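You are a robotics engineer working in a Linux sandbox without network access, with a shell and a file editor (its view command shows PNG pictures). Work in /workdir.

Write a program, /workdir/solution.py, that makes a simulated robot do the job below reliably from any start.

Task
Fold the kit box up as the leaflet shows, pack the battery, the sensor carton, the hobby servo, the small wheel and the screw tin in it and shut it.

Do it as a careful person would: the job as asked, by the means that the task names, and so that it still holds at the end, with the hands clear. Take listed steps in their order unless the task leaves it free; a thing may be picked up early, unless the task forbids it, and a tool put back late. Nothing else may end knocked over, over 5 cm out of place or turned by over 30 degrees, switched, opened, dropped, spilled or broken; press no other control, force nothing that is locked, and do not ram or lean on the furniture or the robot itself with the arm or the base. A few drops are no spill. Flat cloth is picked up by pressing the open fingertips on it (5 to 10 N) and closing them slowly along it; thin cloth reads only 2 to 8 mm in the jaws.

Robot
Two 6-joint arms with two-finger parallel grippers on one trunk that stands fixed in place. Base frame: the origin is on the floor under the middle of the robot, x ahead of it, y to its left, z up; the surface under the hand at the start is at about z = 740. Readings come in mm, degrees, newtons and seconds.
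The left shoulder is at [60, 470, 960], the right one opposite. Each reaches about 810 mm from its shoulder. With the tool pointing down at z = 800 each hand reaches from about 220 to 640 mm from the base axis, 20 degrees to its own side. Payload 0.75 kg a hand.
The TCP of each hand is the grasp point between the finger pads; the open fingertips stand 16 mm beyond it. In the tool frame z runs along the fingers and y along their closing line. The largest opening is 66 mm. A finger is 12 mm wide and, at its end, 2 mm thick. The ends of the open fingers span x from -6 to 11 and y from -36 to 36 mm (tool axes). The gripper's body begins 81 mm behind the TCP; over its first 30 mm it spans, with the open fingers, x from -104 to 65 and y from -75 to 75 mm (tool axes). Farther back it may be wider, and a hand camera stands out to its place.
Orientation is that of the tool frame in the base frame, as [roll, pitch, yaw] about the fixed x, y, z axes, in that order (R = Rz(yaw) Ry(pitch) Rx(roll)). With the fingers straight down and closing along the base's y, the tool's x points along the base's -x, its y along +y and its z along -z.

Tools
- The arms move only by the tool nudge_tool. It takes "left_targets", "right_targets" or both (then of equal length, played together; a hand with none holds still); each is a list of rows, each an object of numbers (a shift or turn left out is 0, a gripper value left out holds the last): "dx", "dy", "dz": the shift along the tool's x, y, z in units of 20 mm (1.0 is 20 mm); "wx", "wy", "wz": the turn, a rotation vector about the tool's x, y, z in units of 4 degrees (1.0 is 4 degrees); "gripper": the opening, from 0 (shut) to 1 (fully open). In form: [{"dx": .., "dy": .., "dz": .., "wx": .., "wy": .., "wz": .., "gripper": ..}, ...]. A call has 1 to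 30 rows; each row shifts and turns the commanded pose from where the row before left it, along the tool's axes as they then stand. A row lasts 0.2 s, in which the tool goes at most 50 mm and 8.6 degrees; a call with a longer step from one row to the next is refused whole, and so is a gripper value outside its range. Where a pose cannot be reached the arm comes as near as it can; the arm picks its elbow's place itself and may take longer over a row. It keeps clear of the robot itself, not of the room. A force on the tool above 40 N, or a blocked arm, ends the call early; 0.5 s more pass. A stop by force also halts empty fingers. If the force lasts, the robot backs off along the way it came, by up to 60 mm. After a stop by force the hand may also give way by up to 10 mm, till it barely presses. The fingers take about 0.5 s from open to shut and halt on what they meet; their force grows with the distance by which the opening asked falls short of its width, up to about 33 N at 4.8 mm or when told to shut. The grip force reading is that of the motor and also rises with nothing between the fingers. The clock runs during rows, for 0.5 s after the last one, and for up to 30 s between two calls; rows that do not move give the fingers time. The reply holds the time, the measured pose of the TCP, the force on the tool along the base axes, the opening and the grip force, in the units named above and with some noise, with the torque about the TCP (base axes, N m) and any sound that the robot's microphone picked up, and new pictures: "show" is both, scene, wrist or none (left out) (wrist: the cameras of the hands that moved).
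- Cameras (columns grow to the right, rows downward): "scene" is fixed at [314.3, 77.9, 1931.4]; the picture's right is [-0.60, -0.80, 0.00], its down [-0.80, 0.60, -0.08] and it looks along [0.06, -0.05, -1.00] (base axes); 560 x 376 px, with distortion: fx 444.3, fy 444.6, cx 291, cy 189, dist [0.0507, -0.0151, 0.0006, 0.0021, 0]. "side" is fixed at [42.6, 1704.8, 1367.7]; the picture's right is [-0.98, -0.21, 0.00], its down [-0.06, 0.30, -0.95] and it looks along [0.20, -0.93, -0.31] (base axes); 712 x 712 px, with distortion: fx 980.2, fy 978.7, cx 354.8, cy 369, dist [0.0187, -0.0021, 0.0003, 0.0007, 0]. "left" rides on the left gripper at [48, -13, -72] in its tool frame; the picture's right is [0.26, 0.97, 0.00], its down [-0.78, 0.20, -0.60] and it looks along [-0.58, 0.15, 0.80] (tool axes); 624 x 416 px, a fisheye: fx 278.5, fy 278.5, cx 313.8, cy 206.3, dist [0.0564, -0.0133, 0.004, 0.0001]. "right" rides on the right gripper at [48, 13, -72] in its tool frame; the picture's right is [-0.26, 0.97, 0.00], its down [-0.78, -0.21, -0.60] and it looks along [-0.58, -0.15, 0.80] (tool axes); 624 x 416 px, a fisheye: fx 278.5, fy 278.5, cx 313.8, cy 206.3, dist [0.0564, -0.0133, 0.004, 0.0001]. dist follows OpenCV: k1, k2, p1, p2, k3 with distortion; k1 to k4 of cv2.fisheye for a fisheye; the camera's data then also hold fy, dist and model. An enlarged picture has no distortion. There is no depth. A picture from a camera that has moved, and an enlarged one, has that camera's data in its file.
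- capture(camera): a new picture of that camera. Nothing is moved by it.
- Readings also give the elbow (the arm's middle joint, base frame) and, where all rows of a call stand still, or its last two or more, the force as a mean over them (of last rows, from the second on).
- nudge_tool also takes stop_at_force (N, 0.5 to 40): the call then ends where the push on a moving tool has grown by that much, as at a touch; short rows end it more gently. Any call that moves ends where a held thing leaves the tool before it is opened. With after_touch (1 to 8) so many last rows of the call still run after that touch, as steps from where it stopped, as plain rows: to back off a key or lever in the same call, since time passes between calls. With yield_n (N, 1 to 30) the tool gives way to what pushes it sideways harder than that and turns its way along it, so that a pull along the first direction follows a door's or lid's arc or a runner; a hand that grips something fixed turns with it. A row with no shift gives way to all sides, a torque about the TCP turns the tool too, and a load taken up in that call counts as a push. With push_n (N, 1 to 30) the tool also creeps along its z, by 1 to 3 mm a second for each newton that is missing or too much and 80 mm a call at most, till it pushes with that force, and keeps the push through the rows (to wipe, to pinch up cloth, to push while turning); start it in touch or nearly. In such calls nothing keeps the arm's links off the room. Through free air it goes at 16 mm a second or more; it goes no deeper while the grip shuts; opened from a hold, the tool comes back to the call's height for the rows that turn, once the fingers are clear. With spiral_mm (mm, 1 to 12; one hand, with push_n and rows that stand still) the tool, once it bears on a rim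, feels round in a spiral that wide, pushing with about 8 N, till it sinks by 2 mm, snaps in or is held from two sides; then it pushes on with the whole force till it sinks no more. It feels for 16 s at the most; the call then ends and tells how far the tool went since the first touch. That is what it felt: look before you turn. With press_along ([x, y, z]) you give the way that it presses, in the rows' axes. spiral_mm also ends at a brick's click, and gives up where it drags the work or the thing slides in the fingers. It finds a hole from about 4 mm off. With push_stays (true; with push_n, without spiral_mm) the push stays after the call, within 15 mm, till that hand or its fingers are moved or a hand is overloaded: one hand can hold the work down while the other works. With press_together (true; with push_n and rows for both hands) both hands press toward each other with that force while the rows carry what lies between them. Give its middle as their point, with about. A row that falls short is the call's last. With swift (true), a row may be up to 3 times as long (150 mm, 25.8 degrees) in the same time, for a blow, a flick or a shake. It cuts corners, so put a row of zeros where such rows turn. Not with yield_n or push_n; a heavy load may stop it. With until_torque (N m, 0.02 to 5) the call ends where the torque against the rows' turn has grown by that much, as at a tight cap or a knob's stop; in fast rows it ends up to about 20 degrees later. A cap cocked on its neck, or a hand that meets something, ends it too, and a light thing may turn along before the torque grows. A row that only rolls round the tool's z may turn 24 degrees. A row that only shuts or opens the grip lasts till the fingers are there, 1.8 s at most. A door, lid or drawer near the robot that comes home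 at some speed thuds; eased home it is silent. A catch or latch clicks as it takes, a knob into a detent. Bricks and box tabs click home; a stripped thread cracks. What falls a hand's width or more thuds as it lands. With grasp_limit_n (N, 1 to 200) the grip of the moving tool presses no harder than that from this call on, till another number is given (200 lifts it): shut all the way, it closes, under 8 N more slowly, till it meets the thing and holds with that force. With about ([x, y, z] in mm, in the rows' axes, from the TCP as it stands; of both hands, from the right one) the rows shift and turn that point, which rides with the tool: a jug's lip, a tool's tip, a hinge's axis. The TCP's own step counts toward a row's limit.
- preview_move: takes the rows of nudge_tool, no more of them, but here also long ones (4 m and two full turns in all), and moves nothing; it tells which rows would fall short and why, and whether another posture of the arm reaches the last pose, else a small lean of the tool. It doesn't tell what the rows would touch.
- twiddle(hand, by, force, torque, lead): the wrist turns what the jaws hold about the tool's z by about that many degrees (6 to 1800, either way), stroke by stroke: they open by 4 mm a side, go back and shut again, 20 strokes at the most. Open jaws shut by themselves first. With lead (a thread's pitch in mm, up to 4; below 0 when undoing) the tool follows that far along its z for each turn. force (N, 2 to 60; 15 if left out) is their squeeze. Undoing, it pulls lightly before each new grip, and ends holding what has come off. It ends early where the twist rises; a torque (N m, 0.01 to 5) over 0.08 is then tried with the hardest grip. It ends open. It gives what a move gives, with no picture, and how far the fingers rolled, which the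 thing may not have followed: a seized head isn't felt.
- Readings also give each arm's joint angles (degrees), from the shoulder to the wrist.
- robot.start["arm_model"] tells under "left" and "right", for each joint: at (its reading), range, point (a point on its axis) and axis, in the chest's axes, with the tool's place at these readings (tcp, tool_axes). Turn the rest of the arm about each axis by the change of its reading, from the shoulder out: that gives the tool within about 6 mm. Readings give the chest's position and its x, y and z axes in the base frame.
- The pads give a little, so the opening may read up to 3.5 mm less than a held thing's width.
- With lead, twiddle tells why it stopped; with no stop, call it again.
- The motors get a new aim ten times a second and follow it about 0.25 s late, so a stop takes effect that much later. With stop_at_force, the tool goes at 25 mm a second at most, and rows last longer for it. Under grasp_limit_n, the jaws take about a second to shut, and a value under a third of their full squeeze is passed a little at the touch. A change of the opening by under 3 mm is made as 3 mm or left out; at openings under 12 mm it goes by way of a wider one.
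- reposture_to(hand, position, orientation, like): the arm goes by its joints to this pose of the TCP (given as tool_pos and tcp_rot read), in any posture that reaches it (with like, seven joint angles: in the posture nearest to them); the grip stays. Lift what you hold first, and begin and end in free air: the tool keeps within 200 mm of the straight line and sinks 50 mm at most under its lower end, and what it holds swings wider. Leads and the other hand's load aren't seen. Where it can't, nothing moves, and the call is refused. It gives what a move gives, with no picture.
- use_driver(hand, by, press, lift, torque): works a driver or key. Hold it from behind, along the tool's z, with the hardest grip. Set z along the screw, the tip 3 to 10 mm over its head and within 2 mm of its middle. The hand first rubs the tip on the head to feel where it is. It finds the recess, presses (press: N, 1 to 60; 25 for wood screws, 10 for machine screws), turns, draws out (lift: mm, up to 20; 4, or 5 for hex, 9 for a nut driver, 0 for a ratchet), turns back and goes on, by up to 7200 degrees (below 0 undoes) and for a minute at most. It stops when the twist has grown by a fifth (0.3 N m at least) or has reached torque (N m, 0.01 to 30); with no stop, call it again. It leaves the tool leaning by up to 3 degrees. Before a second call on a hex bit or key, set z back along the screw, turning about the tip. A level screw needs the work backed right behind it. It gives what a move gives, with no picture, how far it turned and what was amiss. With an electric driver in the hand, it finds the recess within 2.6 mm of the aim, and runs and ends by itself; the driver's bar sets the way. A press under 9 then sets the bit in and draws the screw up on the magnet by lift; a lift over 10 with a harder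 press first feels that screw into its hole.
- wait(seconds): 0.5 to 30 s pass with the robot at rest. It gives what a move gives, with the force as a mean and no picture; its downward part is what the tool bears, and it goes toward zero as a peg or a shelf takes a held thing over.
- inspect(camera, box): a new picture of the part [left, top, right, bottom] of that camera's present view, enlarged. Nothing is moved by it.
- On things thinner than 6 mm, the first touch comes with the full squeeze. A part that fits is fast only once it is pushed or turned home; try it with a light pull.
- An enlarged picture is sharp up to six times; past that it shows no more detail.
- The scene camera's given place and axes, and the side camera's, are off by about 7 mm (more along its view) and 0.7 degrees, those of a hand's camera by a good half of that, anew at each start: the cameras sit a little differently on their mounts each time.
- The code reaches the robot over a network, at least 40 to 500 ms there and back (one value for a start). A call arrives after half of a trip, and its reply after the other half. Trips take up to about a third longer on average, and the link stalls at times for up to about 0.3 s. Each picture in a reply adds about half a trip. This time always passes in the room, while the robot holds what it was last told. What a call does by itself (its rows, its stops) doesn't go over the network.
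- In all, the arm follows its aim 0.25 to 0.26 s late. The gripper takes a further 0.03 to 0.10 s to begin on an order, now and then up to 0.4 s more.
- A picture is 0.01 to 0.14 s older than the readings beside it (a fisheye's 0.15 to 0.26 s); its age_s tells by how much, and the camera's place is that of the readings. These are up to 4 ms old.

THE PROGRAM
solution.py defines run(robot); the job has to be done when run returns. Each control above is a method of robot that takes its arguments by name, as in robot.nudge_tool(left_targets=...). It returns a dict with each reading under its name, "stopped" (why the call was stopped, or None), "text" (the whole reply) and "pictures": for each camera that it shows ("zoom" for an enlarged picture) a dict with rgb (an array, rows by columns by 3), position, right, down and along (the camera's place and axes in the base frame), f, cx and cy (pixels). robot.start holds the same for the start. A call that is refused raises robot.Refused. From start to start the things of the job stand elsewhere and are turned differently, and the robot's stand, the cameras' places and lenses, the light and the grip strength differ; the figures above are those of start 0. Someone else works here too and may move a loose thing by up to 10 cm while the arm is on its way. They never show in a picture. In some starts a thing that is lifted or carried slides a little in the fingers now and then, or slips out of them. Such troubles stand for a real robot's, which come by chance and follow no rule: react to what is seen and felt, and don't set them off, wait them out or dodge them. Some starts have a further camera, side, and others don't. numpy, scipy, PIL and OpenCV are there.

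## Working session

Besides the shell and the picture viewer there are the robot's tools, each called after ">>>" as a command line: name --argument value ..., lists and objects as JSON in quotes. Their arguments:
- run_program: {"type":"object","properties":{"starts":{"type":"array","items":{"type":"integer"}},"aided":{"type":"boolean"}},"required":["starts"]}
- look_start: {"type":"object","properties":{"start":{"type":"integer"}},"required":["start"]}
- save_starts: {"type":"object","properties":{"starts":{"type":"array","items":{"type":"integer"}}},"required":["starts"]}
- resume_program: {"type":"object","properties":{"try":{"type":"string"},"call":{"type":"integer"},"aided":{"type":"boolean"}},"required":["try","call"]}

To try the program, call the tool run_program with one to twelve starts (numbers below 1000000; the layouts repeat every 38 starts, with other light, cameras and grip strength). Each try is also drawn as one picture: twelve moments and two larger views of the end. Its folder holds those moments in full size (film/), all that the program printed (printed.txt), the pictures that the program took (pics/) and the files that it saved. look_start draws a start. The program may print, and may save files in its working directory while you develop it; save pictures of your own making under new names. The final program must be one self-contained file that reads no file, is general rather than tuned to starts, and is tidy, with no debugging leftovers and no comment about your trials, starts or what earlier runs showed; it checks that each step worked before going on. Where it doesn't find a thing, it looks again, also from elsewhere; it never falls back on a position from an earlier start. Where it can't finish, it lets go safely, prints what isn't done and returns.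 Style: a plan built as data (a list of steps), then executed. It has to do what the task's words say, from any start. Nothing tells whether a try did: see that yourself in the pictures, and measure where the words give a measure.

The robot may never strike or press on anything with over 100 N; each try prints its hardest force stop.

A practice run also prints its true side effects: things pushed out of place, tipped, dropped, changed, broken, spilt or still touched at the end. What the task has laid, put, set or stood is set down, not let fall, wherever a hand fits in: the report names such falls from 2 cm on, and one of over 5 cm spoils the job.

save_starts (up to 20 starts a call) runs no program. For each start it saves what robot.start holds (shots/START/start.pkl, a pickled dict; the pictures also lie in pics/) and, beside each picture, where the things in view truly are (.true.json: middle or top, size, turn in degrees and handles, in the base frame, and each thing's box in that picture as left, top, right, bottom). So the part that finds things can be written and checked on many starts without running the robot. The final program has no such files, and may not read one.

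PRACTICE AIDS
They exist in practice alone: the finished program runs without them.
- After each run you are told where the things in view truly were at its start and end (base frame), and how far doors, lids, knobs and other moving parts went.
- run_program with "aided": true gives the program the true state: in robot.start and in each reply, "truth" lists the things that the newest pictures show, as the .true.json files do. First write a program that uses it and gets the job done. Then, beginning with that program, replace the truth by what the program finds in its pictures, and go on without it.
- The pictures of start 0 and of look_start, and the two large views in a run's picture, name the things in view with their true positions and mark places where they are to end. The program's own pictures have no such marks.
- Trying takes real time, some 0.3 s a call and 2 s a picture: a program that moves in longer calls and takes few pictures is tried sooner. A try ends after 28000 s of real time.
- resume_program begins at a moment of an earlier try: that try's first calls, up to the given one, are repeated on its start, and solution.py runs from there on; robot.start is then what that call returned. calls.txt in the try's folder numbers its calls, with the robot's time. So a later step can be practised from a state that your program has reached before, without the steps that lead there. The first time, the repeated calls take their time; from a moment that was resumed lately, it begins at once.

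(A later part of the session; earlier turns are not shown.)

```bash
cd /workdir; sed -n 440,870p src/h_job.py
```

```text
        try:
            self.move(arm, ways, step=25, laden=True)
            if before_setting_down:
                to, R = before_setting_down()
                p1 = to - R @ offset
            self.move(arm, arm.eased(Way(vec(*p1[:2], ways[-1].p[2]), R)), laden=True)
            self.set_down(arm, p1, R)
            if abs(arm.width + 1.5 - item.width) > 6:
                raise Failed('the %s slipped from the fingers' % item.name)
            if np.linalg.norm((arm.tip() - p1)[:2]) > 12 or arm.tip()[2] - p1[2] > THICK + 6:
                raise Failed('the %s does not go down to its place' % item.name)
        except Failed:
            item.at[:2] = arm.tip()[:2]
            self.hands.call('wait', seconds=2)                 # fingers that have lost the thing take time to shut
            if arm.width > item.width / 2:
                self.move(arm, arm.eased(Way(p0 + Z * 40, R0)), CROSSING, laden=True)
                self.set_down(arm, p0, R0)
                item.at[:2] = p0[:2]
            raise
        p = vec(*p1[:2], max(p1[2], arm.tip()[2] - 2))
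        self.move(arm, [Way(p, R, min(OPENING, item.width + 10), dwell=3), Way(p + Z * 25, R, step=8),
                        arm.eased(Way(vec(*p[:2], TABLE + 95), R))], step=20)
        item.at, item.laid = vec(*to[:2], item.at[2] + rotvec(R @ R0.T)[2]), True

    # -- the steps

    def work_place(self, y, which):
        return vec(self.window[which][1] - 12, self.near * y, 90 + 90 * self.near)

    def clear(self):
        """Moves the things that lie where the blank and the fingers will pass."""
        sweep = between(self.box, self.work_place(50, FAR), 4)
        places = [self.box.moved(self.work_place(50, which)) for which in (FAR, NEAR)]
        keep_out = [np.vstack([footprint(box) for box in sweep]),
                    np.vstack([box.point(np.c_[WORK_ROOM, np.zeros(len(WORK_ROOM))]) for box in places])]

        def in_the_way(item):
            return any(distance_to([item.at], outline)[0] < item.radius + 4 for outline in keep_out)

        for item in self.items.values():
            if item.at is not None and in_the_way(item):
                self.spot(item)
                if in_the_way(item):
                    arm, offset = self.grasp(item)
                    self.carry(item, arm, offset, self.free_places(item, arm, keep_out, 20)[0], arm.goal[1])

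    def slide(self, y, which, focus, slack=0):
        """Drags the box square to the robot and its floor to this y, with room for a hand at one side of the focus."""
        box, goal, (least, most) = self.box, self.work_place(y, which), self.window[which]

        def lies_well():
            return (least - slack < box.point(0, focus, 0)[0] < most + slack and abs(box.at[1] - goal[1]) < 20 + slack
                    and abs(wrap(goal[2] - box.at[2])) < 6 + slack / 3)

        if lies_well():
            return
        filled = box.fold['inner'] > 85 and any(map(self.in_box, self.others(None)))
        for _ in range(5):
            self.look(self.rear, self.vantage(250, 150, 10))
            if lies_well():
                return
            self.holds.clear()
            if filled:
                self.grip_wall()
            else:
                self.hold_floor(self.front, -180 if box.fold['front'] < 20 else -35, force=10)
            self.hold(self.rear, (0, 285, CARD), lean(box, (0, 1), 8, (0, 1)), 10)
            rows = 2 + int(np.linalg.norm(vec(*(goal - box.at)[:2], 4 * wrap(goal[2] - box.at[2]))) / 9)
            sweep, paths = between(box, goal, rows), {}
            for arm in self.hands.arms:
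                p, R = arm.goal
                P = [b.point(box.local(p)) for b in sweep]
                along = unit(P[-1] - P[0])
                force = 10.5 + 3.5 * along @ arm.inward(p)
                paths[arm] = [arm.eased(Way(a, b.R @ box.R.T @ R, push=force * (.45 * along - Z)))
                              for a, b in zip(P, sweep)]
                paths[arm][-1].dwell = 2
                paths[arm].append(Way(P[-1], paths[arm][-1].R, push=-force * Z, dwell=1))
            box.at = goal.copy()
            self.hands.move(paths)
            if filled:
                self.release_wall()
        raise Failed('the box does not follow the hands')

    def pinch(self, arm, cut, width, rest, turn):
        self.move(arm, pinch_ways(cut, width, rest, turn)[0], 60, step=15)
        u, z = cut.finger(arm, -1)
        if abs(z - CARD) > 7:
            raise Failed('the finger did not land beside the crease')
        self.move(arm, pinch_ways(cut, width, rest, turn, -u)[1], step=15, grasp_limit_n=12 if rest < 3 else 10)
        arm.nudge = arm.nudge + Z * (CARD - z)

    def fold_panel(self, arm, pin, name, crease, pitches, size, most, press, least, ears=(), drag=0.):
        """Starts a panel's crease by pinching, then bends it to most, until it stays at least at an angle."""
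        box, pinched = self.box, False
        for _ in range(8):
            cut = Cut(box, *crease, pitches[0])
            ways = [cut.over(-55), cut.over(30)] if name != 'flap' else [cut.over(-20), self.vantage(420, 110)]
            splayed = ears if box.fold[name] > 50 else ()
            folds = [{name: a, **dict.fromkeys(splayed, b)}
                     for a in np.arange(0, 125, 4.) for b in ((0, -14, -28, -42) if splayed else (0,))]
            self.look(arm, *ways, creases=(name, *splayed), folds=folds, height=80)
            angle = box.fold[name]
            if angle >= least:
                return
            self.hold_floor(self.front if arm is self.rear else self.rear, *pin)
            pinched = angle < (16 if pinched else 28)
            if pinched:
                self.pinch(arm, Cut(box, *crease, pitches[0]), size[0], max(0, angle), 32)
                box.fold[name] += 9
                continue
            cut = Cut(box, *crease, pitches[1])
            bend, back = bend_ways(cut, *size, angle, most - 3 * bool(press), press, drag)
            self.move(arm, bend, 70)
            for _ in range(4):
                short = most - cut.bent(arm)
                if short < 1.5 or np.hypot(*cut.finger(arm, 1)) < size[0] - 26:
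                    break
                last = bend[-1]
                last.p, last.step, last.dwell = last.p + cut.v(*polar(min(short, 8) * .66, most + 90)), 2, 3
                self.move(arm, last)
            self.hands.call('wait', seconds=6)
            self.move(arm, back)
            box.fold.update({name: KEEPS * most, **{ear: -40 for ear in ears}})
        raise Failed('the crease does not keep its fold')

    def fold_side(self, which):
        s = which * self.near
        self.box.loose = [('side', s)]
        self.slide(50, which, -50)
        self.fold_panel(self.front, (52, -32 * s), ('side', s), ((s * SIDE, -50), (s, 0), (0, -1)),
                        (12, 12) if which == NEAR else (15, 18), (51.7, 186), 153, 8, 84,
                        (('front ear', s), ('back ear', s)))

    def fold_wing(self, which):
        s = which * self.near
        self.box.loose = [('wing', s)]
        self.slide(140, which, 282)
        self.fold_panel(self.rear, (164, -44 * s), ('wing', s), ((s * WING, 282), (s, 0), (0, 1)),
                        (12, 14) if which == NEAR else (4, 16), (44.4, 169), 160, 2, 94, drag=.45)

    def fold_flap(self):
        self.box.loose = ['flap']
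        self.slide(140, MIDDLE, LID_END)
        self.fold_panel(self.rear, (162, 0), 'flap', ((0, LID_END), (0, 1), (self.near, 0)),
                        (0, 0), (43.4, 163), 112, 0, 52)

    def fold_ear(self, end, which):
        box, s = self.box, which * self.near
        name = ('front ear' if end == FRONT else 'back ear', s)
        arm, holder, pin = (self.front, self.rear, 60) if end == FRONT else (self.rear, self.front, -35)
        box.loose = [name]
        self.slide(50, which, end * 120)
        for _ in range(3):
            self.look(arm, self.vantage(end * 150), creases=(name, ('side', s)) if end == FRONT else (name,),
                      folds=[{name: a} for a in np.arange(-72, 116, 5.)], height=80)
            if box.fold[name] > 80:
                return
            self.hold_floor(holder, pin)
            bend, back = ear_ways(box, s, end, box.fold[name])
            self.move(arm, bend, 80, step=20)
            self.hands.call('wait', seconds=5)
            self.move(arm, back, step=20)
            box.fold[name] = 87
        raise Failed('the ear does not stay in')

    def square_sides(self, y=-55, ears=(('front ear', 1), ('front ear', -1))):
        """Sets both sides upright, so that the inner wall will pass between them."""
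        sides, height = (('side', 1), ('side', -1)), 75 if self.box.fold['front'] < 20 else 130
        for _ in range(3):
            self.look(self.front, self.vantage(-150), creases=(*sides, *ears), height=130)
            leaning = [s for _, s in sides if self.box.fold['side', s] < 87]
            if not leaning:
                return
            self.hold_floor(self.rear, y + 110)
            for s in leaning:
                self.move(self.front, square_ways(Cut(self.box, (s * SIDE, y), (s, 0), (0, -1), 15)), height, step=20)
                self.box.fold['side', s] = 90

    def front_cut(self, y=END):
        return Cut(self.box, (0, -y), (0, -1), (self.near, 0))

    def gauge_front(self):
        """Measures the front wall's angle and the sum of the two creases above it."""
        self.box.loose = ['front']
        folds = [{'front': a, 'top': .2 * b + b * b / 800, 'inner': .8 * b - b * b / 800}
                 for a in (0, *range(10, 92, 5)) for b in (*range(0, 40, 4), *range(40, 181, 10))]
        self.look(self.front, self.vantage(-220), self.front_cut().over(10, 130, 70),
                  creases=('front', 'inner'), folds=folds, height=130)
        fold = self.box.fold
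        return fold['front'], fold['top'] + fold['inner']

    def raise_front(self):
        for _ in range(6):
            front, over = self.gauge_front()
            if front > 30:
                return
            self.hold_floor(self.rear, 74)
            if over < 9:
                self.pinch(self.front, self.front_cut(ROLL), 50.1, max(0, over), 40)
                self.box.fold['inner'] = 14
            else:
                self.move(self.front, raise_ways(self.front_cut(), 50 * sind(over) + 109 * sind(front)), 60, step=20)
                self.box.fold.update(front=46, top=4, inner=15)
        raise Failed('the front wall does not stay up')

    def press_wall(self, y):
        """The rear hand presses on the top of the double wall."""
        box, arm = self.box, self.rear
        p = box.point(self.near * 75, y, HIGH + 2)
        R = arm.eased(Way(p + Z * 25, lean(box, (0, 1), 22, (0, -1)))).R
        self.move(arm, [Way(p + Z * 25, R, 0), Way(p + Z * 8, R, step=8, dwell=1),
                        Way(p, R, push=box.R @ vec(0, -2, -14), step=1.5),
                        Way(p - Z, R, push=box.R @ vec(0, -3, -27), step=.5, dwell=5)], 80)
        self.move(arm, [Way(p + Z * 3, R, step=1), Way(p + Z * 25, R, step=10), Way(box.point(0, 100, 130), R)])

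    def lock_front(self):
        """Rolls the inner wall over the ears, clamps it and works it down until its tabs click into the floor."""
        box, arm, clicks = self.box, self.front, self.hands.clicks
        if box.fold['top'] + box.fold['inner'] > 55:
            self.square_sides(-25, ())
        front, over = self.gauge_front()
        self.hold_floor(self.rear, 74)
        cut = Cut(box, (-self.near * 45, -END), (0, -1), (self.near, 0))
        box.fold.update(front=52, top=35, inner=65)
        roll = roll_ways(cut, front, over) if front < 80 else [cut.way(-3.3, z, 0, 0, grip=40) for z in (75, 16)]
        self.move(arm, roll + [clamp_way(cut, -4, 16)], 130, step=15, grasp_limit_n=200)
        for tilt in (10, 16):
            if arm.width > 11.5:
                z = arm.tip()[2] - TABLE
                self.move(arm, [clamp_way(cut, tilt, z + 1, 4), clamp_way(cut, -4, z - 1)])
        for shift in (3, 0, 6):
            if self.hands.clicks < clicks + 2 and arm.width < 11.5:
                self.move(arm, clamp_way(cut, -4, arm.tip()[2] - TABLE), grasp_limit_n=13)
                self.press_wall(box.local(arm.tip())[1] + shift)
        self.release_wall()
        if self.hands.clicks < clicks + 2 and front < 80:
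            raise Failed('the tabs did not click')
        box.fold.update({'front': 90, 'top': 82, 'inner': 98, ('side', 1): 90, ('side', -1): 90,
                         ('front ear', 1): 90, ('front ear', -1): 90})
        box.loose = []
        self.look(arm, self.vantage(-150))

    def slot(self, item, arm):
        """Where a thing goes in the box, and the tool axes for setting it there."""
        away, left, across = item.slot
        camera = (0, -self.near * arm.side) if across else (self.near, 0)
        return self.box.point(-self.near * away, 4.5 - self.near * left, CARD), lean(self.box, (0, 0), 0, camera)

    def pack(self, name):
        """One hand puts a thing in its place while the other watches the box."""
        item = self.items[name]
        self.slide(10, MIDDLE, 0, 22)
        if item.at is None:
            self.spot(item)
        for arm in self.hands.arms:
            if arm is not self.nearest(item.at) or arm in self.holds:
                self.look(arm, self.vantage(300 if arm is self.rear else -260, 150, 10))
        self.spot(item)
        if self.in_box(item):
            arm = self.nearest(item.at)
            placed = item.laid and np.linalg.norm(item.at[:2] - self.slot(item, arm)[0][:2]) < 14
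            if placed or self.grip_axes(item, arm) is None:
                return
        arm, offset = self.grasp(item)
        watcher = self.rear if arm is self.front else self.front

        def slot_now():
            self.look(watcher)
            return self.slot(item, arm)

        self.carry(item, arm, offset, *self.slot(item, arm), slot_now)
        self.look(watcher)
        if not (self.sighted(item, self.view(arm, Way(*arm.goal), 95)) and self.in_box(item)):
            raise Failed('the %s does not show in the box' % name)

    def check_wings(self):
        """Folds a wing anew that has been pushed outward, since it would catch on the side."""
        self.look(self.rear, self.vantage(380, 190), creases=(('wing', 1), ('wing', -1)))
        for which in (NEAR, FAR):
            if self.box.fold['wing', which * self.near] < 88:
                self.fold_wing(which)

    def gauge_lid(self):
        """Measures the back wall's and the lid's angles while no hand holds them."""
        folds = [{'back': a, 'lid': b} for a in range(0, 91, 5) for b in range(0, 91, 5) if b < 1.2 * a + 10]
        folds += [{'back': a * 2 / 3, 'lid': a / 3} for a in np.arange(1.5, 20, 1.5)]
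        self.look(self.rear, self.vantage(200, 280, 0, 100), self.vantage(380, 190),
                  creases=('back', 'lid'), folds=folds, height=280)
        return self.box.fold['back'], self.box.fold['lid']

    def gauge_gap(self):
        """The front hand finds the box, then sees from low down how high the lit lid or flap begins over the wall."""
        self.box.loose = ['back']
        self.look(self.front, self.vantage(-130, 130, 27, 100), height=80)
        view = self.view(self.front, self.vantage(-190, 50, 30), 80)
        return bright_from(view, self.box), self.box.local(view.p)[1:]

    def loosen_lid(self):
        """Lifts the flat lid by its flap and puts it back, so that a finger will catch its edge."""
        grasp, lift, back = loosen_ways(self.box, self.near)
        self.move(self.rear, grasp, 80, grasp_limit_n=10)
        self.move(self.rear, lift)
        self.hands.call('wait', seconds=6)
        self.move(self.rear, back)

    def lift_lid(self, rest):
        """Bends the back wall up and the lid over, so that they stay standing."""
        up, back = lift_ways(partial(lid_way, self.box, self.near), rest)
        self.move(self.rear, up, 110, step=20)
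        self.hands.call('wait', seconds=6)
        self.move(self.rear, back, step=20)

    def lower_lid(self, rest):
        """The rear hand brings the back wall up and holds the lid half shut; returns the lid's angle."""
        box, front, rear = self.box, self.front, self.rear
        over, down = lower_ways(partial(lid_way, box, self.near), rest)
        self.move(rear, over, 250, step=20)
        if front in self.holds:
            p, R = front.pose()
            self.move(front, [Way(p + Z, R, step=.5), Way(p + box.R @ vec(0, -14, 6), R, step=6),
                              Way(box.point(0, -135, 85), R)], step=20)
        for _ in range(4):
            self.move(rear, down)
            box.fold.update(back=90, lid=64)
            lid = lid_angle(*self.gauge_gap(), box.fold['flap'])
            if 60 < lid < 67.5:
                return lid
            down.p = down.p + Z * np.clip(lid - 64, -8, 8)
        raise Failed('the lid is not where the hand should hold it')

    def tuck(self, lid):
        """The front hand leads the flap behind the front wall while the rear one backs the back wall."""
        box, front, rear, cut = self.box, self.front, self.rear, self.front_cut(0)
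        near, bend = tuck_ways(cut, box.fold['flap'], lid)
        self.move(front, near, step=15)
        self.move(front, bend, brace=rear)
        if front.tip()[2] - bend[-1].p[2] > 10:
            raise Failed('the flap does not go behind the front wall')
        self.hands.move({front: [press_way(cut, 83, 20, 3, step=6), press_way(cut, 86, 5, 3, step=8)],
                         rear: Way(*rear.pose(), push=cut.v(4, 0))})

    def press_lid(self):
        """Presses the lid home, no harder than it needs, and lets the creases settle."""
        box, front, rear, cut = self.box, self.front, self.rear, self.front_cut(0)
        for force in (5, 10, 15):
            way = press_way(cut, 91, force=force, step=4, dwell=2)
            self.move(front, way)
            if front.tip()[2] < way.p[2]:
                break
        self.hands.call('wait', seconds=8)
        q, S = rear.pose()
        self.move(rear, [Way(q + box.R @ vec(0, 4, 4), S, step=2), Way(q + box.R @ vec(0, 30, 60), S, step=15)])

    def stand_lid(self, rest):
        """With the front wall held down, lifts the lid until it stays standing; returns its two angles."""
        self.hold(self.front, (0, -93, HIGH), lean(self.box, (0, -1), 35, (0, 1)), 24)
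        for _ in range(4):
            if sum(rest) > 60:
                return rest
            if sum(rest) < 3:
                self.loosen_lid()
            else:
                self.lift_lid(rest)
            rest = self.gauge_lid()
        raise Failed('the lid does not stay up')

    def shut(self):
        """Brings the lid over, tucks the flap in behind the front wall and presses the lid home."""
        box = self.box
        box.loose = ['back']
        rest = self.gauge_lid()
        if sum(rest) < 110:
            self.look(self.front, self.vantage(-150))
            rest = self.stand_lid(rest)
        if sum(rest) < 160:
            self.tuck(self.lower_lid(rest))
        else:
            self.move(self.front, press_way(self.front_cut(0), 76), 130, step=20)
        self.press_lid()
        box.fold.update(back=90, lid=90)
        if self.gauge_gap()[0] > HIGH + 10 or sum(self.gauge_lid()) < 168:
            raise Failed('the lid does not stay down')


PLAN = [('find the blank and the things', Job.survey),
        ('make room around the blank', Job.clear),
        ('fold up the far side', Job.fold_side, FAR),
        ('fold up the near side', Job.fold_side, NEAR),
        ('fold in the near front ear', Job.fold_ear, FRONT, NEAR),
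        ('fold in the far front ear', Job.fold_ear, FRONT, FAR),
        ('set the sides upright', Job.square_sides),
        ('fold up the front wall', Job.raise_front),
        ('fold down the inner wall', Job.lock_front),
        ('fold in the far back ear', Job.fold_ear, BACK, FAR),
        ('fold in the near back ear', Job.fold_ear, BACK, NEAR),
        ('fold up the near wing', Job.fold_wing, NEAR),
        ('fold up the far wing', Job.fold_wing, FAR),
        ('fold up the flap', Job.fold_flap),
        ('slide the box between the hands', Job.slide, 10, MIDDLE, 0),
        *[('pack the ' + item.name, Job.pack, item.name) for item in make_items()],
        ('see that the wings still stand', Job.check_wings),
        ('slide the box back if it was pushed', Job.slide, 10, MIDDLE, 0, 22),
        ('shut the lid', Job.shut)]
TRIES = 7


def attempt(job, label, step, *arguments):
    """Does one step; after a mishap, lets go, finds the box again and tries anew."""
    for tried in range(TRIES):
        try:
            if tried:
                job.find_again()
            step(job, *arguments)
            job.box.loose = []
            return True
        except Exception as trouble:
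            print('Trouble trying to %s: %s' % (label, trouble))
            job.let_go()
    return False


def run(robot):
    job = Job(robot)
    for done, step in enumerate(PLAN):
        if not attempt(job, *step):
            print('Not done: ' + '; '.join(label for label, *_ in PLAN[done:]))
            return
    job.let_go()
    print('The box is folded, packed and shut.')
```

```bash
cd /workdir; cp tmp/final086.py solution.py; cat dev/e41.py; echo ------; cat dev/x25.py; echo ------; cat dev/x26.py; echo -----; cat dev/build.sh; echo -----; cat dev/harness.py; echo ----; cat dev/vlib.py
```

```text
import sys; sys.path.insert(0,'/workdir/dev')
from vlib import *
def edge_item(col,L,sure=.8):
    return Item('e',(L+10,50),20,None,[(col,[(0,L/2-5,7)]),('table '+col,[(0,L/2+6,17)]),('table',[(0,L/2+13,25)])],sure=sure)
def find(it,view,low,high):
    at,_=it.match(Plan(view,low,high,3.,30),np.arange(0,180,20.))
    return it.match(Plan(view,at[:2]-60,at[:2]+60,1.,30),np.arange(0,180,6.))
if __name__=='__main__':
  for run,k,true in (('100_start116',21,(384,-391)),('091_start222',14,(468,-331))):
    for f in sorted(glob.glob(f'runs/{run}/pics/*.png'))[-k:]:
        if 'zoom' in f: continue
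        j=json.load(open(f[:-4]+'.json')); j['rgb']=cv2.imread(f)[...,::-1].copy(); v=View(j)
        it=edge_item('grey',48); at,s=find(it,v,*TOP); a2,s2=find(it,v,vec(*true)-60,vec(*true)+60)
        w,sw=find(edge_item('black',54),v,*TOP)
        print(f[-14:],'all',at,'%.2f'%s,'near',a2,'%.2f'%s2,'| black',w,'%.2f'%sw)
------

def drop(job, name, x, y):
    spy = job.hands.robot; item = job.items[name]
    job.spot(item); arm, offset = job.grasp(item)
    R = lean(job.box, (0, 0), 0, (0, -job.near * arm.side)); z = CROSSING
    job.move(arm, [Way(arm.tip() + Z * 12, arm.pose()[1], step=6), arm.eased(Way(vec(*arm.tip()[:2], TABLE + z), arm.pose()[1])), arm.eased(Way(job.box.point(x, y + 60, z), R))], step=25, laden=True)
    ways = [arm.eased(Way(job.box.point(x, y + 35, z), R)), arm.eased(Way(job.box.point(x, y - 15, z), R, 66))]
    job.move(arm, ways, step=25)
    job.hands.call('wait', seconds=3); item.at[:2] = arm.tip()[:2]
    v = job.view(arm, job.facing(arm, item, 190, 0)); t = spy.truth[name]
    say(spy.n, 'DROP', name, round(x), round(y), 'seen' if name in spy.fresh else 'UNSEEN', job.box.local(vec(*t['centre'])), 'tilt', t['tilt'])
def first(job): job.look(job.front, job.vantage(-260, 150, 10))
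Dev.drop = drop; Dev.first = first
_rng = np.random.default_rng(2)
PLAN[15:] = [('first', first)] + sum([[('drop', drop, n, _rng.uniform(-85, 85), _rng.uniform(335, 372)) for k in range(9)] + [('pack', Job.pack, n)] for n in ('screw tin', 'small wheel')], [])
------

def after(job):
    for it in job.items.values(): it.laid = it.name not in NAMES_
    job.let_go()
NAMES_ = ('screw tin',)
Dev.after = after
PLAN[15:] = [('after', after)] + [('pack ' + n, Job.pack, n) for n in NAMES_]
-----
#!/bin/bash
# usage: build.sh [RESUME ck path or -] [LAST step] [extra files]   (dev build);  build.sh final
cd /workdir
if [ "$1" = final ]; then cat src/[a-h]_*.py > solution.py
else r=${1:--}; { cat src/[a-h]_*.py dev/harness.py "${@:3}"; [ "$r" = - ] && echo "RESUME = None" || echo "RESUME = '$r'"; echo "LAST = ${2:-99}"; } > solution.py; fi
python3 -m py_compile solution.py
-----

# ================================================================ dev harness (not in the final program)
import json, pickle, time, os, traceback
from PIL import Image
np.set_printoptions(precision=1, suppress=True, linewidth=200)
_out = open('out.txt', 'w')
def say(*a): print(*a, file=_out, flush=True)
NAMES = {'front': 'front wall', 'top': 'wall top', 'inner': 'inner wall', 'back': 'back wall', 'lid': 'lid', 'flap': 'lid flap'}
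for _s, _w in ((1, 'right'), (-1, 'left')):
    NAMES.update({('side', _s): _w + ' side', ('front ear', _s): _w + ' front ear', ('back ear', _s): _w + ' back ear', ('wing', _s): _w + ' lid wing'})
def short(name): return name if isinstance(name, str) else ('R' if name[1] > 0 else 'L') + ''.join(w[0] for w in name[0].split())
class Spy:
    def __init__(s, robot, n=0):
        s._r = robot; s.start = robot.start; s.Refused = robot.Refused; s.n = n; s.truth = {}; s.fresh = set(); s.log = open('log.jsonl', 'w'); s.note(robot.start); s.last = robot.start; s.tag = ''; s.peak = 0
    def note(s, r):
        if r.get('truth'):
            s.fresh = {t['name'] for t in r['truth']}
            s.truth.update({t['name']: t for t in r['truth']})
    def __getattr__(s, name):
        def f(**k):
            s.n += 1
            try: r = getattr(s._r, name)(**k)
            except s.Refused as e:
                say(s.n, 'REFUSED', name, e); raise
            s.note(r)
            if 'clock' in r: s.last = r
            d = {a: b for a, b in r.items() if a not in ('pictures', 'text')}
            d['n'] = s.n; d['call'] = name; d['tag'] = s.tag; d['pics'] = list(r.get('pictures') or [])
            if not d['pics']: d.pop('truth', None)
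            s.log.write(json.dumps(d, default=str) + '\n'); s.log.flush()
            odd = {a: b for a, b in d.items() if not a.startswith(('left_', 'right_', 'chest', 'clock', 'truth', 'n', 'call', 'tag', 'pics', 'stop')) and 'joints allow' not in a and b and name not in ('inspect', 'capture')}
            if odd: say(s.n, '!!', str(odd)[:200])
            return r
        return f
    def true(s, c):
        n = 'kit box ' + NAMES[c]; return '%.0f' % s.truth[n]['now'] if n in s.fresh else '?'
    def folds(s): return ' '.join('%s=%s' % (short(c), s.true(c)) for c in NAMES if s.true(c) not in ('?', '0', '-0'))
def pack(o):
    t = type(o).__name__
    if t == 'Arm': return ('@arm', o.name)
    if t == 'Hands': return ('@hands', {a.name: dict(a.__dict__) for a in o.arms}, o.clicks)
    if t == 'Item': return ('@item', o.name, o.at, o.score)
    if t in ('Box', 'View'): return ('@' + t, {k: pack(v) for k, v in o.__dict__.items() if k not in ('rgb', 'red', 'blueness', 'hidden', 'void', 'bare', 'board')})
    if isinstance(o, dict): return {pack(k): pack(v) for k, v in o.items()}
    if isinstance(o, (list, tuple)): return type(o)(pack(v) for v in o)
    return o
def save(job, i):
    spy = job.hands.robot
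    pickle.dump((spy.n, i, spy.truth, {k: pack(v) for k, v in job.__dict__.items()}), open('ck_%d.pkl' % spy.n, 'wb'))
def load(robot, path):
    n, i, truth, d = pickle.load(open('/workdir/runs/' + path, 'rb'))
    spy = Spy(robot, n); spy.truth = {**truth, **spy.truth}
    hands = Hands.__new__(Hands); hands.robot = spy; hands.reply = robot.start; hands.clicks = d['hands'][2]
    for name, a in d['hands'][1].items():
        arm = Arm.__new__(Arm); arm.__dict__.update(a); setattr(hands, name, arm)
    hands.arms = hands.left, hands.right
    def un(o):
        if isinstance(o, tuple) and o and isinstance(o[0], str) and o[0].startswith('@'):
            if o[0] == '@arm': return getattr(hands, o[1])
            if o[0] == '@hands': return hands
            if o[0] == '@item':
                x, = [it for it in make_items() if it.name == o[1]]; x.at, x.score = o[2:]; return x
            c = globals()[o[0][1:]]; x = c.__new__(c); x.__dict__.update({k: un(v) for k, v in o[1].items()}); return x
        if isinstance(o, dict): return {un(k): un(v) for k, v in o.items()}
        if isinstance(o, (list, tuple)): return type(o)(un(v) for v in o)
        return o
    job = Dev.__new__(Dev); job.__dict__.update({k: un(v) for k, v in d.items()})
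    return job, i
def overlay(view, box, name):
    im = cv2.resize((255 * (view.rgb / 255) ** .7).astype('u1'), None, fx=1.5, fy=1.5, interpolation=cv2.INTER_LINEAR)
    rims = visible_rims(view, box)
    if rims:
        good, e = colour_edges(view, *rims[2:5], 2.5)
        for a, b, g in zip(rims[2], e, good): cv2.circle(im, tuple(int(c) for c in np.round((a * 1.5 + .25) * 4)), 6, (0, 255, 0) if g and np.linalg.norm(a - b) < 2 else (255, 0, 0), -1, cv2.LINE_AA, 2)
    Image.fromarray(im).save(name, quality=85)
_track = track; _locate = locate; _shares = []; _got = []
def track(*a, **k):
    _shares.append(0); return _track(*a, **k)
def locate(b, views, *a):
    r = _locate(b, views, *a); _got[:] = r
    for v in views: v.place()
    return r
_seen = []
class Dev(Job):
    blind = False
    def view(s, arm, way=None, height=110):
        v = super().view(arm, way, height); spy = s.hands.robot; _seen.append((spy.n, v, set(spy.fresh)))
        pickle.dump((pack(s.box), [(pack(v), cv2.imencode('.png', v.rgb.astype('u1'))[1])], None, spy.truth, spy.fresh), open('v%03d.pkl' % spy.n, 'wb'))
        return v
    def look(s, arm, *ways, creases=(), folds=None, height=110):
        spy = s.hands.robot; _shares.clear(); _seen.clear(); _got.clear()
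        try: super().look(arm, *ways, creases=creases, folds=folds, height=height)
        finally:
            if _got:
                t = spy.truth.get('kit box'); b, share, score = _got; spy.fresh = set().union(*[f for _, _, f in _seen])
                say(','.join(str(n) for n, *_ in _seen), ' look', arm.name[0], b.at, 'err', np.r_[b.at[:2] - t['centre'][:2], wrap(b.at[2] - t['yaw'])] if t else '', 'share %.2f/%d' % (share, len(_shares)), 's%.0f' % score if folds else '', ' '.join('%s=%.0f(%s)' % (short(c), b.fold[c], spy.true(c)) for c in creases), '|', spy.folds() if len(creases) else '')
                for n, v, _ in _seen: overlay(v, b, 'o%03d.jpg' % n)
    def tell(s, tag):
        b = s.box
        say(s.hands.robot.n, '  ', tag, ' | '.join('%s %s F%s w%.0f' % (a.name[0], b.local(a.tip()).round().astype(int), (a.force @ b.R).round().astype(int), a.width) for a in s.hands.arms))
    def move(s, arm, ways, height=None, **k):
        try: super().move(arm, ways, height, **k)
        finally:
            if arm.push.any() or k.get('grasp_limit_n'): s.tell('miss %s' % ((arm.tip() - arm.goal[0]) @ s.box.R))
            if PEEK and height is None: s.peek('m', *PEEK)
    def gauge_gap(s):
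        r = super().gauge_gap(); spy = s.hands.robot; overlay(_seen[-1][1], s.box, 'o%03d.jpg' % spy.n)
        say(spy.n, '  GAP %.0f lid=%.0f(%s)' % (r[0], lid_angle(*r, s.box.fold['flap']), spy.true('lid'))); return r
    def items_now(s, items):
        T = s.hands.robot.truth
        for it in items:
            say(s.hands.robot.n, ' item', it.name, it.at, '%.2f' % it.score, 'true', T[it.name]['centre'] if it.name in T else None, T[it.name]['yaw'] if it.name in T else None)
    def search(s, items, scene): super().search(items, scene); s.items_now(items)
    def overview(s):
        v = super().overview(); Image.fromarray(np.hstack([w.rgb for w in v]).astype('u1')).save('s%03d.jpg' % s.hands.robot.n); return v
    def find_again(s):
        super().find_again(); say(s.hands.robot.n, '  found again', s.box.at)
    def topple(s, item, ov):
        say(s.hands.robot.n, '  TOPPLE', item.name, item.laid, [item.on_edge().find(v, item.at[:2] - 300, item.at[:2] + 300) for v in ov]); super().topple(item, ov)
    def rake(s, item, arm):
        a = item.at.copy(); super().rake(item, arm); say(s.hands.robot.n, '  RAKE', item.name, a, item.at)
    def sighted(s, item, view):
        r = super().sighted(item, view); sc = [look.find(view, item.at[:2] - 40, item.at[:2] + 40)[1] for look in {item, item.on_card}]
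        T = s.hands.robot.truth; say(s.hands.robot.n, ' sight', item.name, r, item.at, ' '.join('%.2f' % x for x in sorted(sc)), 'in' * s.in_box(item), T[item.name]['centre'] if item.name in T else ''); return r
    def let_go(s):
        s.peek('trouble'); super().let_go()
    def peek(s, tag, at=(0, 30, 25), half=220):
        spy = s.hands.robot
        if not spy.truth: return
        cam = 'side' if 'side' in FIXED else 'scene'
        v = FIXED[cam]; P = s.box.point(at); u = v.project(P); k = half * v.f[0] / np.linalg.norm(P - v.p); W, H = v.size
        box = [int(max(0, u[0] - k)), int(max(0, u[1] - k * H / W)), int(min(W, u[0] + k)), int(min(H, u[1] + k * H / W))]
        if box[2] - box[0] < 20 or box[3] - box[1] < 20: return
        im = spy.inspect(camera=cam, box=box)['pictures']['zoom']['rgb']
        Image.fromarray((255 * (im / 255.) ** .7).astype('u1')).save('p%03d_%s.jpg' % (spy.n, tag), quality=90)
        say(spy.n, '  peek', tag, spy.folds())
FIXED = {}
PEEK = None
def run(robot):
    global RESUME
    def off(path):
        d = pickle.load(open('/workdir/runs/' + path, 'rb'))[3]['hands'][1]
        return sum(np.linalg.norm(d[a]['reading'][0] - robot.start[a + '_tool_pos']) for a in d)
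    if RESUME and robot.start['clock'] > 1:
        RESUME = min(RESUME.split(','), key=off)
        job, first = load(robot, RESUME); FIXED.update(pickle.load(open('/workdir/runs/' + RESUME.split('/')[0] + '/fixed.pkl', 'rb')))
        for c, d in FIXED.items(): FIXED[c] = View.__new__(View); FIXED[c].__dict__.update(d[1])
    else:
        job, first = Dev(Spy(robot)), 0; FIXED.update({c: View(p) for c, p in robot.start['pictures'].items() if c in ('scene', 'side')})
    pickle.dump(pack(FIXED), open('fixed.pkl', 'wb'))
    spy = job.hands.robot
    try:
        for i, (label, step, *args) in list(enumerate(PLAN))[first:LAST]:
            save(job, i); spy.tag = label; say(spy.n, '== %d %s t=%.0f' % (i, label, spy.last['clock']))
            def logged(job, *args):
                try: getattr(job, step.__name__)(*args)
                except Exception as e:
                    if not isinstance(e, Failed): say('CRASH', traceback.format_exc())
                    say(spy.n, 'TROUBLE', e, [f.name for f in traceback.extract_tb(e.__traceback__)][1:]); job.tell('at'); raise
            if not attempt(job, label, logged, *args):
                say(spy.n, 'GAVE UP', label); return
        save(job, i + 1); job.let_go(); say(spy.n, 'DONE t=%.0f' % spy.last['clock'])
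    except Exception:
        say('CRASH', traceback.format_exc())
----
# offline helpers: saved views with the truth
import sys, pickle, glob, json, os, time, re, numpy as np, cv2
sys.path.insert(0,'/workdir/dev')
for f in sorted(glob.glob(os.environ.get('SRC','/workdir/src')+'/[a-f]_*.py')): exec(open(f).read())
np.set_printoptions(precision=1, suppress=True, linewidth=200)
from PIL import Image
from mont import mont
NAMES = {'front': 'front wall', 'top': 'wall top', 'inner': 'inner wall', 'back': 'back wall', 'lid': 'lid', 'flap': 'lid flap'}
for _s, _w in ((1, 'right'), (-1, 'left')):
    NAMES.update({('side', _s): _w + ' side', ('front ear', _s): _w + ' front ear', ('back ear', _s): _w + ' back ear', ('wing', _s): _w + ' lid wing'})
def name(c):
    if c[0] in 'RL': return ({'s':'side','fe':'front ear','be':'back ear','w':'wing'}[c[1:]], 1 if c[0]=='R' else -1)
    return c
class A: mount=np.zeros(6)
EDGE={3:275,8:275,16:275,19:275,22:275,26:275,29:285,35:275,27:340}
import functools
@functools.cache
def jobdict(run): return pickle.load(open(max(glob.glob(f'/workdir/runs/{run}/ck_*.pkl'),key=os.path.getmtime),'rb'))[3]
def load(run,n):
    b, views, _, T, fresh = pickle.load(open(f'/workdir/runs/{run}/v{n:03d}.pkl','rb'))
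    box=Box(0,0,0); box.__dict__.update(b[1]); d,rgb=views[0]; d=d[1]; rgb=cv2.imdecode(rgb,1)
    pic=dict(position=d['p'],right=d['R'][:,0],down=d['R'][:,1],along=d['R'][:,2],f=d['f'][0],fy=d['f'][1],cx=d['c'][0],cy=d['c'][1],model=d['model'],dist=d['k'],rgb=rgb)
    v=View(pic); v.rgb=rgb.astype(np.float32); v.red=v.rgb[...,0].copy(); v.arm=A; v.seat=d['seat']; v.width=d['width']
    J=jobdict(run); v.note_ground(J['edge'],J['stand'])
    v.place=lambda v=v,p=v.p,R=v.R: v.__dict__.update(p=p,R=R)
    true={c:T['kit box '+n]['now'] for c,n in NAMES.items() if 'kit box '+n in fresh}
    return box,v,T,true
def looks(run):
    for l in open(f'/workdir/runs/{run}/out.txt'):
        m=re.match(r'([\d,]+)  look . \[(.*?)\].*share \S+ (s-?\d+)?(.*?)\|',l)
        if m: yield [int(n) for n in m[1].split(',')],np.array(m[2].split(),float),bool(m[3]),[name(c) for c in re.findall(r'(\w+)=-?\d+\(',m[4])]
def runs(*pats): return sorted(os.path.basename(d) for p in pats for d in glob.glob('/workdir/runs/'+p) if os.path.exists(d+'/out.txt'))
def overlay(view,box,k=1.5):
    im=cv2.resize((255*(view.rgb/255)**.7).astype('u1'),None,fx=k,fy=k); rims=visible_rims(view,box)
    if rims:
        good,e=colour_edges(view,*rims[2:5],2.5)
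        for p,q,g in zip(rims[2],e,good): cv2.circle(im,tuple(int(c) for c in np.round((p*k+(k-1)/2)*4)),7,(0,255,0) if g and np.linalg.norm(p-q)<2 else (255,0,0),-1,cv2.LINE_AA,2)
    return Image.fromarray(im)
```

```bash
cd /workdir; cat src/b_arm.py; cat src/a_geom.py
```

```text
# ---------------------------------------------------------------- the arms

JOINTS = [0, 1, 3, 4, 5, 6]
TIP = vec(3.3, 0, 16.5)                        # middle of the shut fingertips, tool axes
OPENING = 66.0
LINK_KG = vec(.8, .35, .4, .12, .65)
SAG = vec(0, .155, .125, .5, .3, 0)            # degrees that a joint gives per N m of weight
BAND = vec(.08, .08, .25, .14, .2, .14)        # degrees that a joint trails its aim ...
BAND_LOAD = vec(0, .09, .055, 0, 0, 0)         # ... and more per N m that it bears
GIVE = vec(.78, .18, .23, .65, .3, 3.)         # degrees per N m of push
WRIST = vec(3.4, 0, 216.2)                     # from the wrist to the fingertips, tool axes
STRETCH = 592.0                                # the wrist's farthest easy distance from the shoulder
FINGER = np.vstack([lattice(np.linspace(-5 - .35 * h, 5 + .3 * h, 2 + h // 14),
                            np.linspace(0, 3 + .42 * h, 2 + h // 30), (-h,)) for h in (0, 15, 32, 50)])
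PALM = np.vstack([lattice((-38, 28), range(-75, 76, 25), (-88, -120)), lattice((62,), (-26, 26), (-84, -114)),
                  lattice((-118, -90, -62), (-22, 22), (-108, -132, -156)),
                  lattice((-42, 30), (-30, 30), (-160, -200, -240))])
BERTH = 15.0                                   # what a hand keeps from the furniture where it has a choice


def solid(corners):
    """The planes of the faces of the convex body between some corners and the table."""
    return ConvexHull(np.vstack([corners, corners * (1, 1, 0) + Z * (TABLE - 50)])).equations


def gap(solids, P):
    """About how far points lie outside some solids."""
    return np.min([np.full(P.shape[:-1], 1e3)] + [(P @ faces[:, :3].T + faces[:, 3]).max(-1) for faces in solids], 0)


def room(solids, p, R, opening):
    """How far a hand keeps from some solids."""
    finger = FINGER + Y * opening / 2
    return gap(solids, p + np.vstack([PALM, finger, finger * (1, -1, 1)]) @ R.T).min()


# the part of the robot's trunk that a hand may come near
BODY = solid(np.vstack([lattice((-300, x), (-700, 700), (z,)) for x, z in ((175, 836), (135, 935))]))


class Way:
    """A point of a path: fingertip place, tool axes, opening (mm) and push (N)."""

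    def __init__(self, p, R, grip=None, push=(0, 0, 0), step=None, dwell=0):
        self.p, self.R, self.grip, self.push = np.array(p, float), R, grip, np.array(push, float)
        self.step, self.dwell = step, dwell


class Arm:
    """Kinematics of one arm, as the motors read it and as calibrated against the blank."""

    def __init__(self, name, start):
        self.name = name
        self.side = 1 if name == 'left' else -1
        model = start['arm_model'][name]
        chest, axes = np.array(start['chest position']), np.array(start['chest axes']).T
        self.home = np.array(model['at'])[JOINTS]
        self.limits = np.array(model['range'])[JOINTS]
        self.points = np.array(model['point'])[JOINTS] @ axes.T + chest
        self.axes = unit(np.array(model['axis'])[JOINTS] @ axes.T)
        self.tool = axes @ nearest_rotation(np.array(model['tool_axes']).T)
        self.tip0 = axes @ model['tcp'] + chest + self.tool @ TIP
        self.forget()
        self.read(start)
        self.aimed = self.q + self.lead(self.q, np.zeros(6))
        self.trend = np.zeros(6)
        self.push = np.zeros(3)
        self.grip = self.width
        self.goal = self.pose()
        self.furniture = [BODY]

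    def forget(self):
        """Drops the calibration."""
        self.offset, self.droop, self.shift = np.zeros(6), np.zeros(6), np.zeros(3)
        self.mount, self.nudge = np.zeros(6), np.zeros(3)

    def chain(self, q):
        """Fingertip, tool axes, and a point and the direction of each joint's axis."""
        R, t, P, A = np.eye(3), np.zeros(3), np.empty((6, 3)), np.empty((6, 3))
        for i in range(6):
            P[i], A[i] = R @ self.points[i] + t, R @ self.axes[i]
            D = rot(A[i] * (q[i] - self.home[i]))
            R, t = D @ R, D @ (t - P[i]) + P[i]
        return R @ self.tip0 + t, R @ self.tool, P, A

    def weight(self, q):
        """Torque of the arm's own weight on each joint, N m."""
        p, R, P, A = self.chain(q)
        mids = np.vstack([(P[1:5] + P[2:6]) / 2, p + R @ vec(-18, 0, -116)])
        borne = np.triu(np.ones((6, 5)), -1) * LINK_KG * 9.81e-3
        arm = (borne[:, :, None] * (mids[None] - P[:, None])).sum(1)
        return A[:, 1] * arm[:, 0] - A[:, 0] * arm[:, 1]

    def fk(self, q, true=True):
        if not true:
            return self.chain(q)[:2]
        p, R = self.chain(q + self.offset + self.droop * self.weight(q))[:2]
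        return p + self.shift + self.nudge, R

    def ik(self, p, R, q, true=True):
        """Joint angles for a pose, found from q on; None if it is out of reach."""
        q = np.array(q, float)
        for _ in range(25):
            p0, R0 = self.fk(q, true)
            miss = np.r_[p - p0, np.radians(rotvec(R @ R0.T)) * 200]
            if np.abs(miss).max() < .03:
                return q
            tip, _, P, A = self.chain(q)
            J = np.r_[np.cross(A, tip - P).T, A.T * 200]
            step = np.degrees(J.T @ np.linalg.solve(J @ J.T + np.eye(6), miss))
            q += step * min(1, 25 / np.abs(step).max())
        return None

    def lead(self, q, trend, push=np.zeros(3)):
        """How far the aim must lie beyond q to make up for weight, friction and a push."""
        load = self.weight(q)
        tip, _, P, A = self.chain(q)
        torque = np.cross(A, tip - P) @ push / 1000
        return -SAG * load + (BAND + BAND_LOAD * np.abs(load)) * trend + GIVE * torque

    def read(self, reply):
        R = Rotation.from_euler('xyz', reply[self.name + '_tcp_rot'], degrees=True).as_matrix()
        self.reading = np.array(reply[self.name + '_tool_pos'], float), R
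        q = np.array(reply[self.name + '_joint angles'])[JOINTS]
        fine = self.ik(self.reading[0] + R @ TIP, R, q, true=False)
        self.q = fine if fine is not None and np.abs(fine - q).max() < 1.5 else q
        self.width = reply[self.name + '_gripper_width']
        self.force = np.array(reply.get(self.name + '_mean force', reply[self.name + '_force']), float)

    def pose(self):
        return self.fk(self.q)

    def tip(self):
        return self.pose()[0]

    def stations(self, ways, step, berth=-3.):
        """Cuts a path into rows: joint angles, opening and push for each."""
        (p0, R0), q, grip, push = self.pose(), self.q, self.grip, self.push
        out, berth = [], min(berth, room(self.furniture, p0, R0, OPENING) - 3)
        for way in ways:
            turn = rotvec(way.R @ R0.T)
            stride = way.step or step
            n = int(np.ceil(max(np.linalg.norm(way.p - p0) / stride,
                                np.linalg.norm(turn) / min(6.5, stride * .6), 1e-3)))
            grip = grip if way.grip is None else way.grip
            for t in np.arange(1, n + 1) / n:
                p, R = p0 + t * (way.p - p0), rot(turn * t) @ R0
                if room(self.furniture, p, R, grip) < berth:
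                    raise Failed('the %s hand has no room on its way to %s' % (self.name, np.round(way.p)))
                nxt = self.ik(p, R, q)
                if nxt is None or not self.allowed(nxt) or np.abs(nxt - q).max() > 30:
                    raise Failed('the %s arm cannot reach %s' % (self.name, np.round(way.p)))
                q = nxt
                out.append((q, grip, push + t * (way.push - push)))
            out += [out[-1]] * way.dwell
            p0, R0, push = way.p, way.R, way.push
        return out

    def fits(self, ways, berth=-3.):
        try:
            return bool(self.stations(ways, 25, berth))
        except Failed:
            return False

    def easy(self, p, R):
        """Whether a pose is well within reach."""
        wrist = p - R @ WRIST - self.points[1]
        far = np.linalg.norm(wrist)
        return far < STRETCH and np.degrees(np.arccos(wrist[2] / far) - np.arccos(far / 606)) < 75

    def eased(self, way):
        """The way itself, or with the hand leaning: toward the shoulder if it is far, off the trunk if it is near."""
        axis = Y if way.p[0] < 330 and self.easy(way.p, way.R) else np.cross(Z, self.inward(way.p))
        for angle in range(0, 50, 3):
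            R = rot(axis * angle) @ way.R
            if self.easy(way.p, R) and room([BODY], way.p, R, way.grip or 0) > 12:
                break
        return Way(way.p, R, way.grip, way.push, way.step, way.dwell)

    def inward(self, p):
        """The level direction from a place to the shoulder."""
        return unit(vec(*self.points[1, :2] - p[:2], 0))

    def span(self, p):
        return np.linalg.norm(p[..., :2] - self.points[1, :2], axis=-1)

    def heading(self, p, R):
        """The compass angle of the hand's camera, counted on from the shoulder's side as the wrist turns."""
        inward = np.degrees(np.arctan2(*(p - self.points[1])[1::-1])) + 180
        return inward + wrap(np.degrees(np.arctan2(R[1, 0], R[0, 0])) - inward)

    def route(self, way, height):
        """Ways up, across at a height above the table and down to a way, as the wrist and the furniture allow."""
        p, R = self.pose()
        top = max(TABLE + height, min(p[2], way.p[2]))
        up = [Way(p + Z, R, step=.5)] if self.push.any() else []
        up += [self.eased(Way(vec(*p[:2], top), R))] if p[2] < top - 8 else []
        down = [self.eased(Way(vec(*way.p[:2], top), way.R, way.grip))] if way.p[2] < top - 8 else []
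        ends, middle = [vec(min(x, 400), y, top) for x, y, _ in (p, way.p)], vec(*(p + way.p)[:2] / 2, top)
        turning, back = (self.eased(Way(a, aim(-Z, self.points[1] - a))) for a in (middle, np.mean(ends, 0)))
        leave, enter = self.eased(Way(ends[0], R)), self.eased(Way(ends[1], way.R, way.grip))
        for berth in (min(BERTH, room(self.furniture, way.p, way.R, OPENING) - 3), -3):
            for via in ([], [turning], [leave, enter], [leave, back, enter]):
                if self.fits(up + via + down + [way], berth):
                    return up + via + down + [way]
        return up + down + [way]

    def allowed(self, q):
        return bool(np.all(q > self.limits[:, 0] + 3) and np.all(q < self.limits[:, 1] - 3))

    def row_to(self, aimed, grip):
        """The row that takes the commanded pose to these joint angles, or as far as a row goes."""
        (p0, R0), (p1, R1) = self.fk(self.aimed, False), self.fk(aimed, False)
        shift, turn = R0.T @ (p1 - R1 @ TIP - p0 + R0 @ TIP), rotvec(R0.T @ R1)
        over = max(np.linalg.norm(shift) / 49, np.linalg.norm(turn) / 8.4)
        if over > 1:
            return self.row_to(self.aimed + (aimed - self.aimed) * .95 / over, grip)
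        self.aimed, self.grip = aimed, grip
        values = np.r_[shift / 20, turn / 4, np.clip(grip / OPENING, 0, 1)]
        return dict(zip(('dx', 'dy', 'dz', 'wx', 'wy', 'wz', 'gripper'), map(float, values)))


class Hands:
    """Moves the two arms along paths of their true fingertips."""

    def __init__(self, robot):
        self.robot = robot
        self.left, self.right = Arm('left', robot.start), Arm('right', robot.start)
        self.arms = self.left, self.right
        self.reply, self.clicks = robot.start, 0

    def call(self, tool, **args):
        try:
            reply = getattr(self.robot, tool)(**args)
        except self.robot.Refused as refusal:
            raise Failed('the robot refused: %s' % refusal) from refusal
        if 'left_tool_pos' in reply:
            self.reply = reply
            self.clicks += str(reply.get('heard')).count('click')
            for arm in self.arms:
                arm.read(reply)
        return reply

    def play(self, tracks, laden=False, **options):
        """Plays lists of stations. Card that slips from the fingers ends a call, but not the path."""
        n, first = max(map(len, tracks.values())), 0
        while first < n:
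            rows = {}
            for arm, track in tracks.items():
                rows[arm.name + '_targets'], last = [], arm.q if not first else track[min(first, len(track)) - 1][0]
                for i in range(first, min(n, first + 30)):
                    q, grip, arm.push = track[min(i, len(track) - 1)]
                    arm.trend, last = np.clip(arm.trend + (q - last) / .1, -1, 1), q
                    rows[arm.name + '_targets'].append(arm.row_to(q + arm.lead(q, arm.trend, arm.push), grip))
            extra = {k: v for k, v in options.items() if k != 'show' or first + 30 >= n}
            reply = self.call('nudge_tool', **rows, **extra)
            stop = reply['stopped'] or any('out of reach' in key for key in reply) and 'a hand fell short of its way'
            if stop:
                for arm in tracks:
                    arm.trend, arm.push = np.zeros(6), np.zeros(3)
                    arm.aimed = arm.q + arm.lead(arm.q, arm.trend)
                slip = re.search(r'row (\d+).*left the tool', stop)
                if laden or not slip:
                    raise Failed(stop)
            first += max(1, int(slip[1]) - 1) if stop else 30

    def move(self, paths, step=35, brace=None, **options):
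        """paths: for each arm a Way or a list of them; step: mm a row; brace: a hand that pushes against them."""
        paths = {arm: ways if isinstance(ways, list) else [ways] for arm, ways in paths.items()}
        tracks = {arm: arm.stations(ways, step) for arm, ways in paths.items()}
        if brace:
            track, = tracks.values()
            tracks[brace] = [(brace.q, brace.grip, vec(*-.6 * push[:2], brace.push[2])) for _, _, push in track]
        for arm, ways in paths.items():
            arm.goal = ways[-1].p, ways[-1].R
        self.play(tracks, **options)

    def swing(self, arm, p, R, like):
        """Goes by the joints to a pose in the posture near 'like'; the commanded pose is then exactly known."""
        q = arm.ik(p, R, like)
        if q is None or not arm.allowed(q):
            raise Failed('the %s arm cannot reach %s' % (arm.name, np.round(p)))
        arm.trend, arm.push = np.sign(q - arm.q), np.zeros(3)
        aimed = q + arm.lead(q, arm.trend)
        tip, axes = arm.fk(aimed, False)
        self.call('reposture_to', hand=arm.name, position=list(map(float, tip - axes @ TIP)),
                  orientation=list(map(float, Rotation.from_matrix(axes).as_euler('xyz', degrees=True))),
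                  like=list(map(float, np.insert(aimed, 2, 0))))
        arm.aimed, arm.goal = aimed, (np.array(p, float), R)

import re
from functools import partial

import cv2
import numpy as np
from scipy.optimize import least_squares
from scipy.spatial import ConvexHull
from scipy.spatial.transform import Rotation

TABLE = 740.0
X, Y, Z = np.eye(3)


class Failed(Exception):
    """A step did not work and could not be put right."""


def vec(*a):
    return np.array(a, float)


def unit(v):
    v = np.asarray(v, float)
    return v / (np.linalg.norm(v, axis=-1, keepdims=True) + 1e-12)


def rot(w):
    """Rotation matrix of a rotation vector in degrees."""
    return cv2.Rodrigues(np.radians(np.asarray(w, float)))[0]


def rotvec(R):
    return Rotation.from_matrix(R).as_rotvec(degrees=True)


def nearest_rotation(A):
    u, _, v = np.linalg.svd(np.asarray(A, float))
    return u @ v


def sind(a):
    return np.sin(np.radians(a))


def cosd(a):
    return np.cos(np.radians(a))


def wrap(a, period=360.0):
    return (a + period / 2) % period - period / 2


def lattice(*axes):
    """All points with these coordinates."""
    return np.stack(np.meshgrid(*axes, indexing='ij'), -1).reshape(-1, len(axes)).astype(float)


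def aim(fingers, camera):
    """Tool axes with the fingers along one direction and the camera on the side of another."""
    z = unit(fingers)
    x = unit(camera - np.dot(camera, z) * z)
    return np.column_stack([x, np.cross(z, x), z])
```

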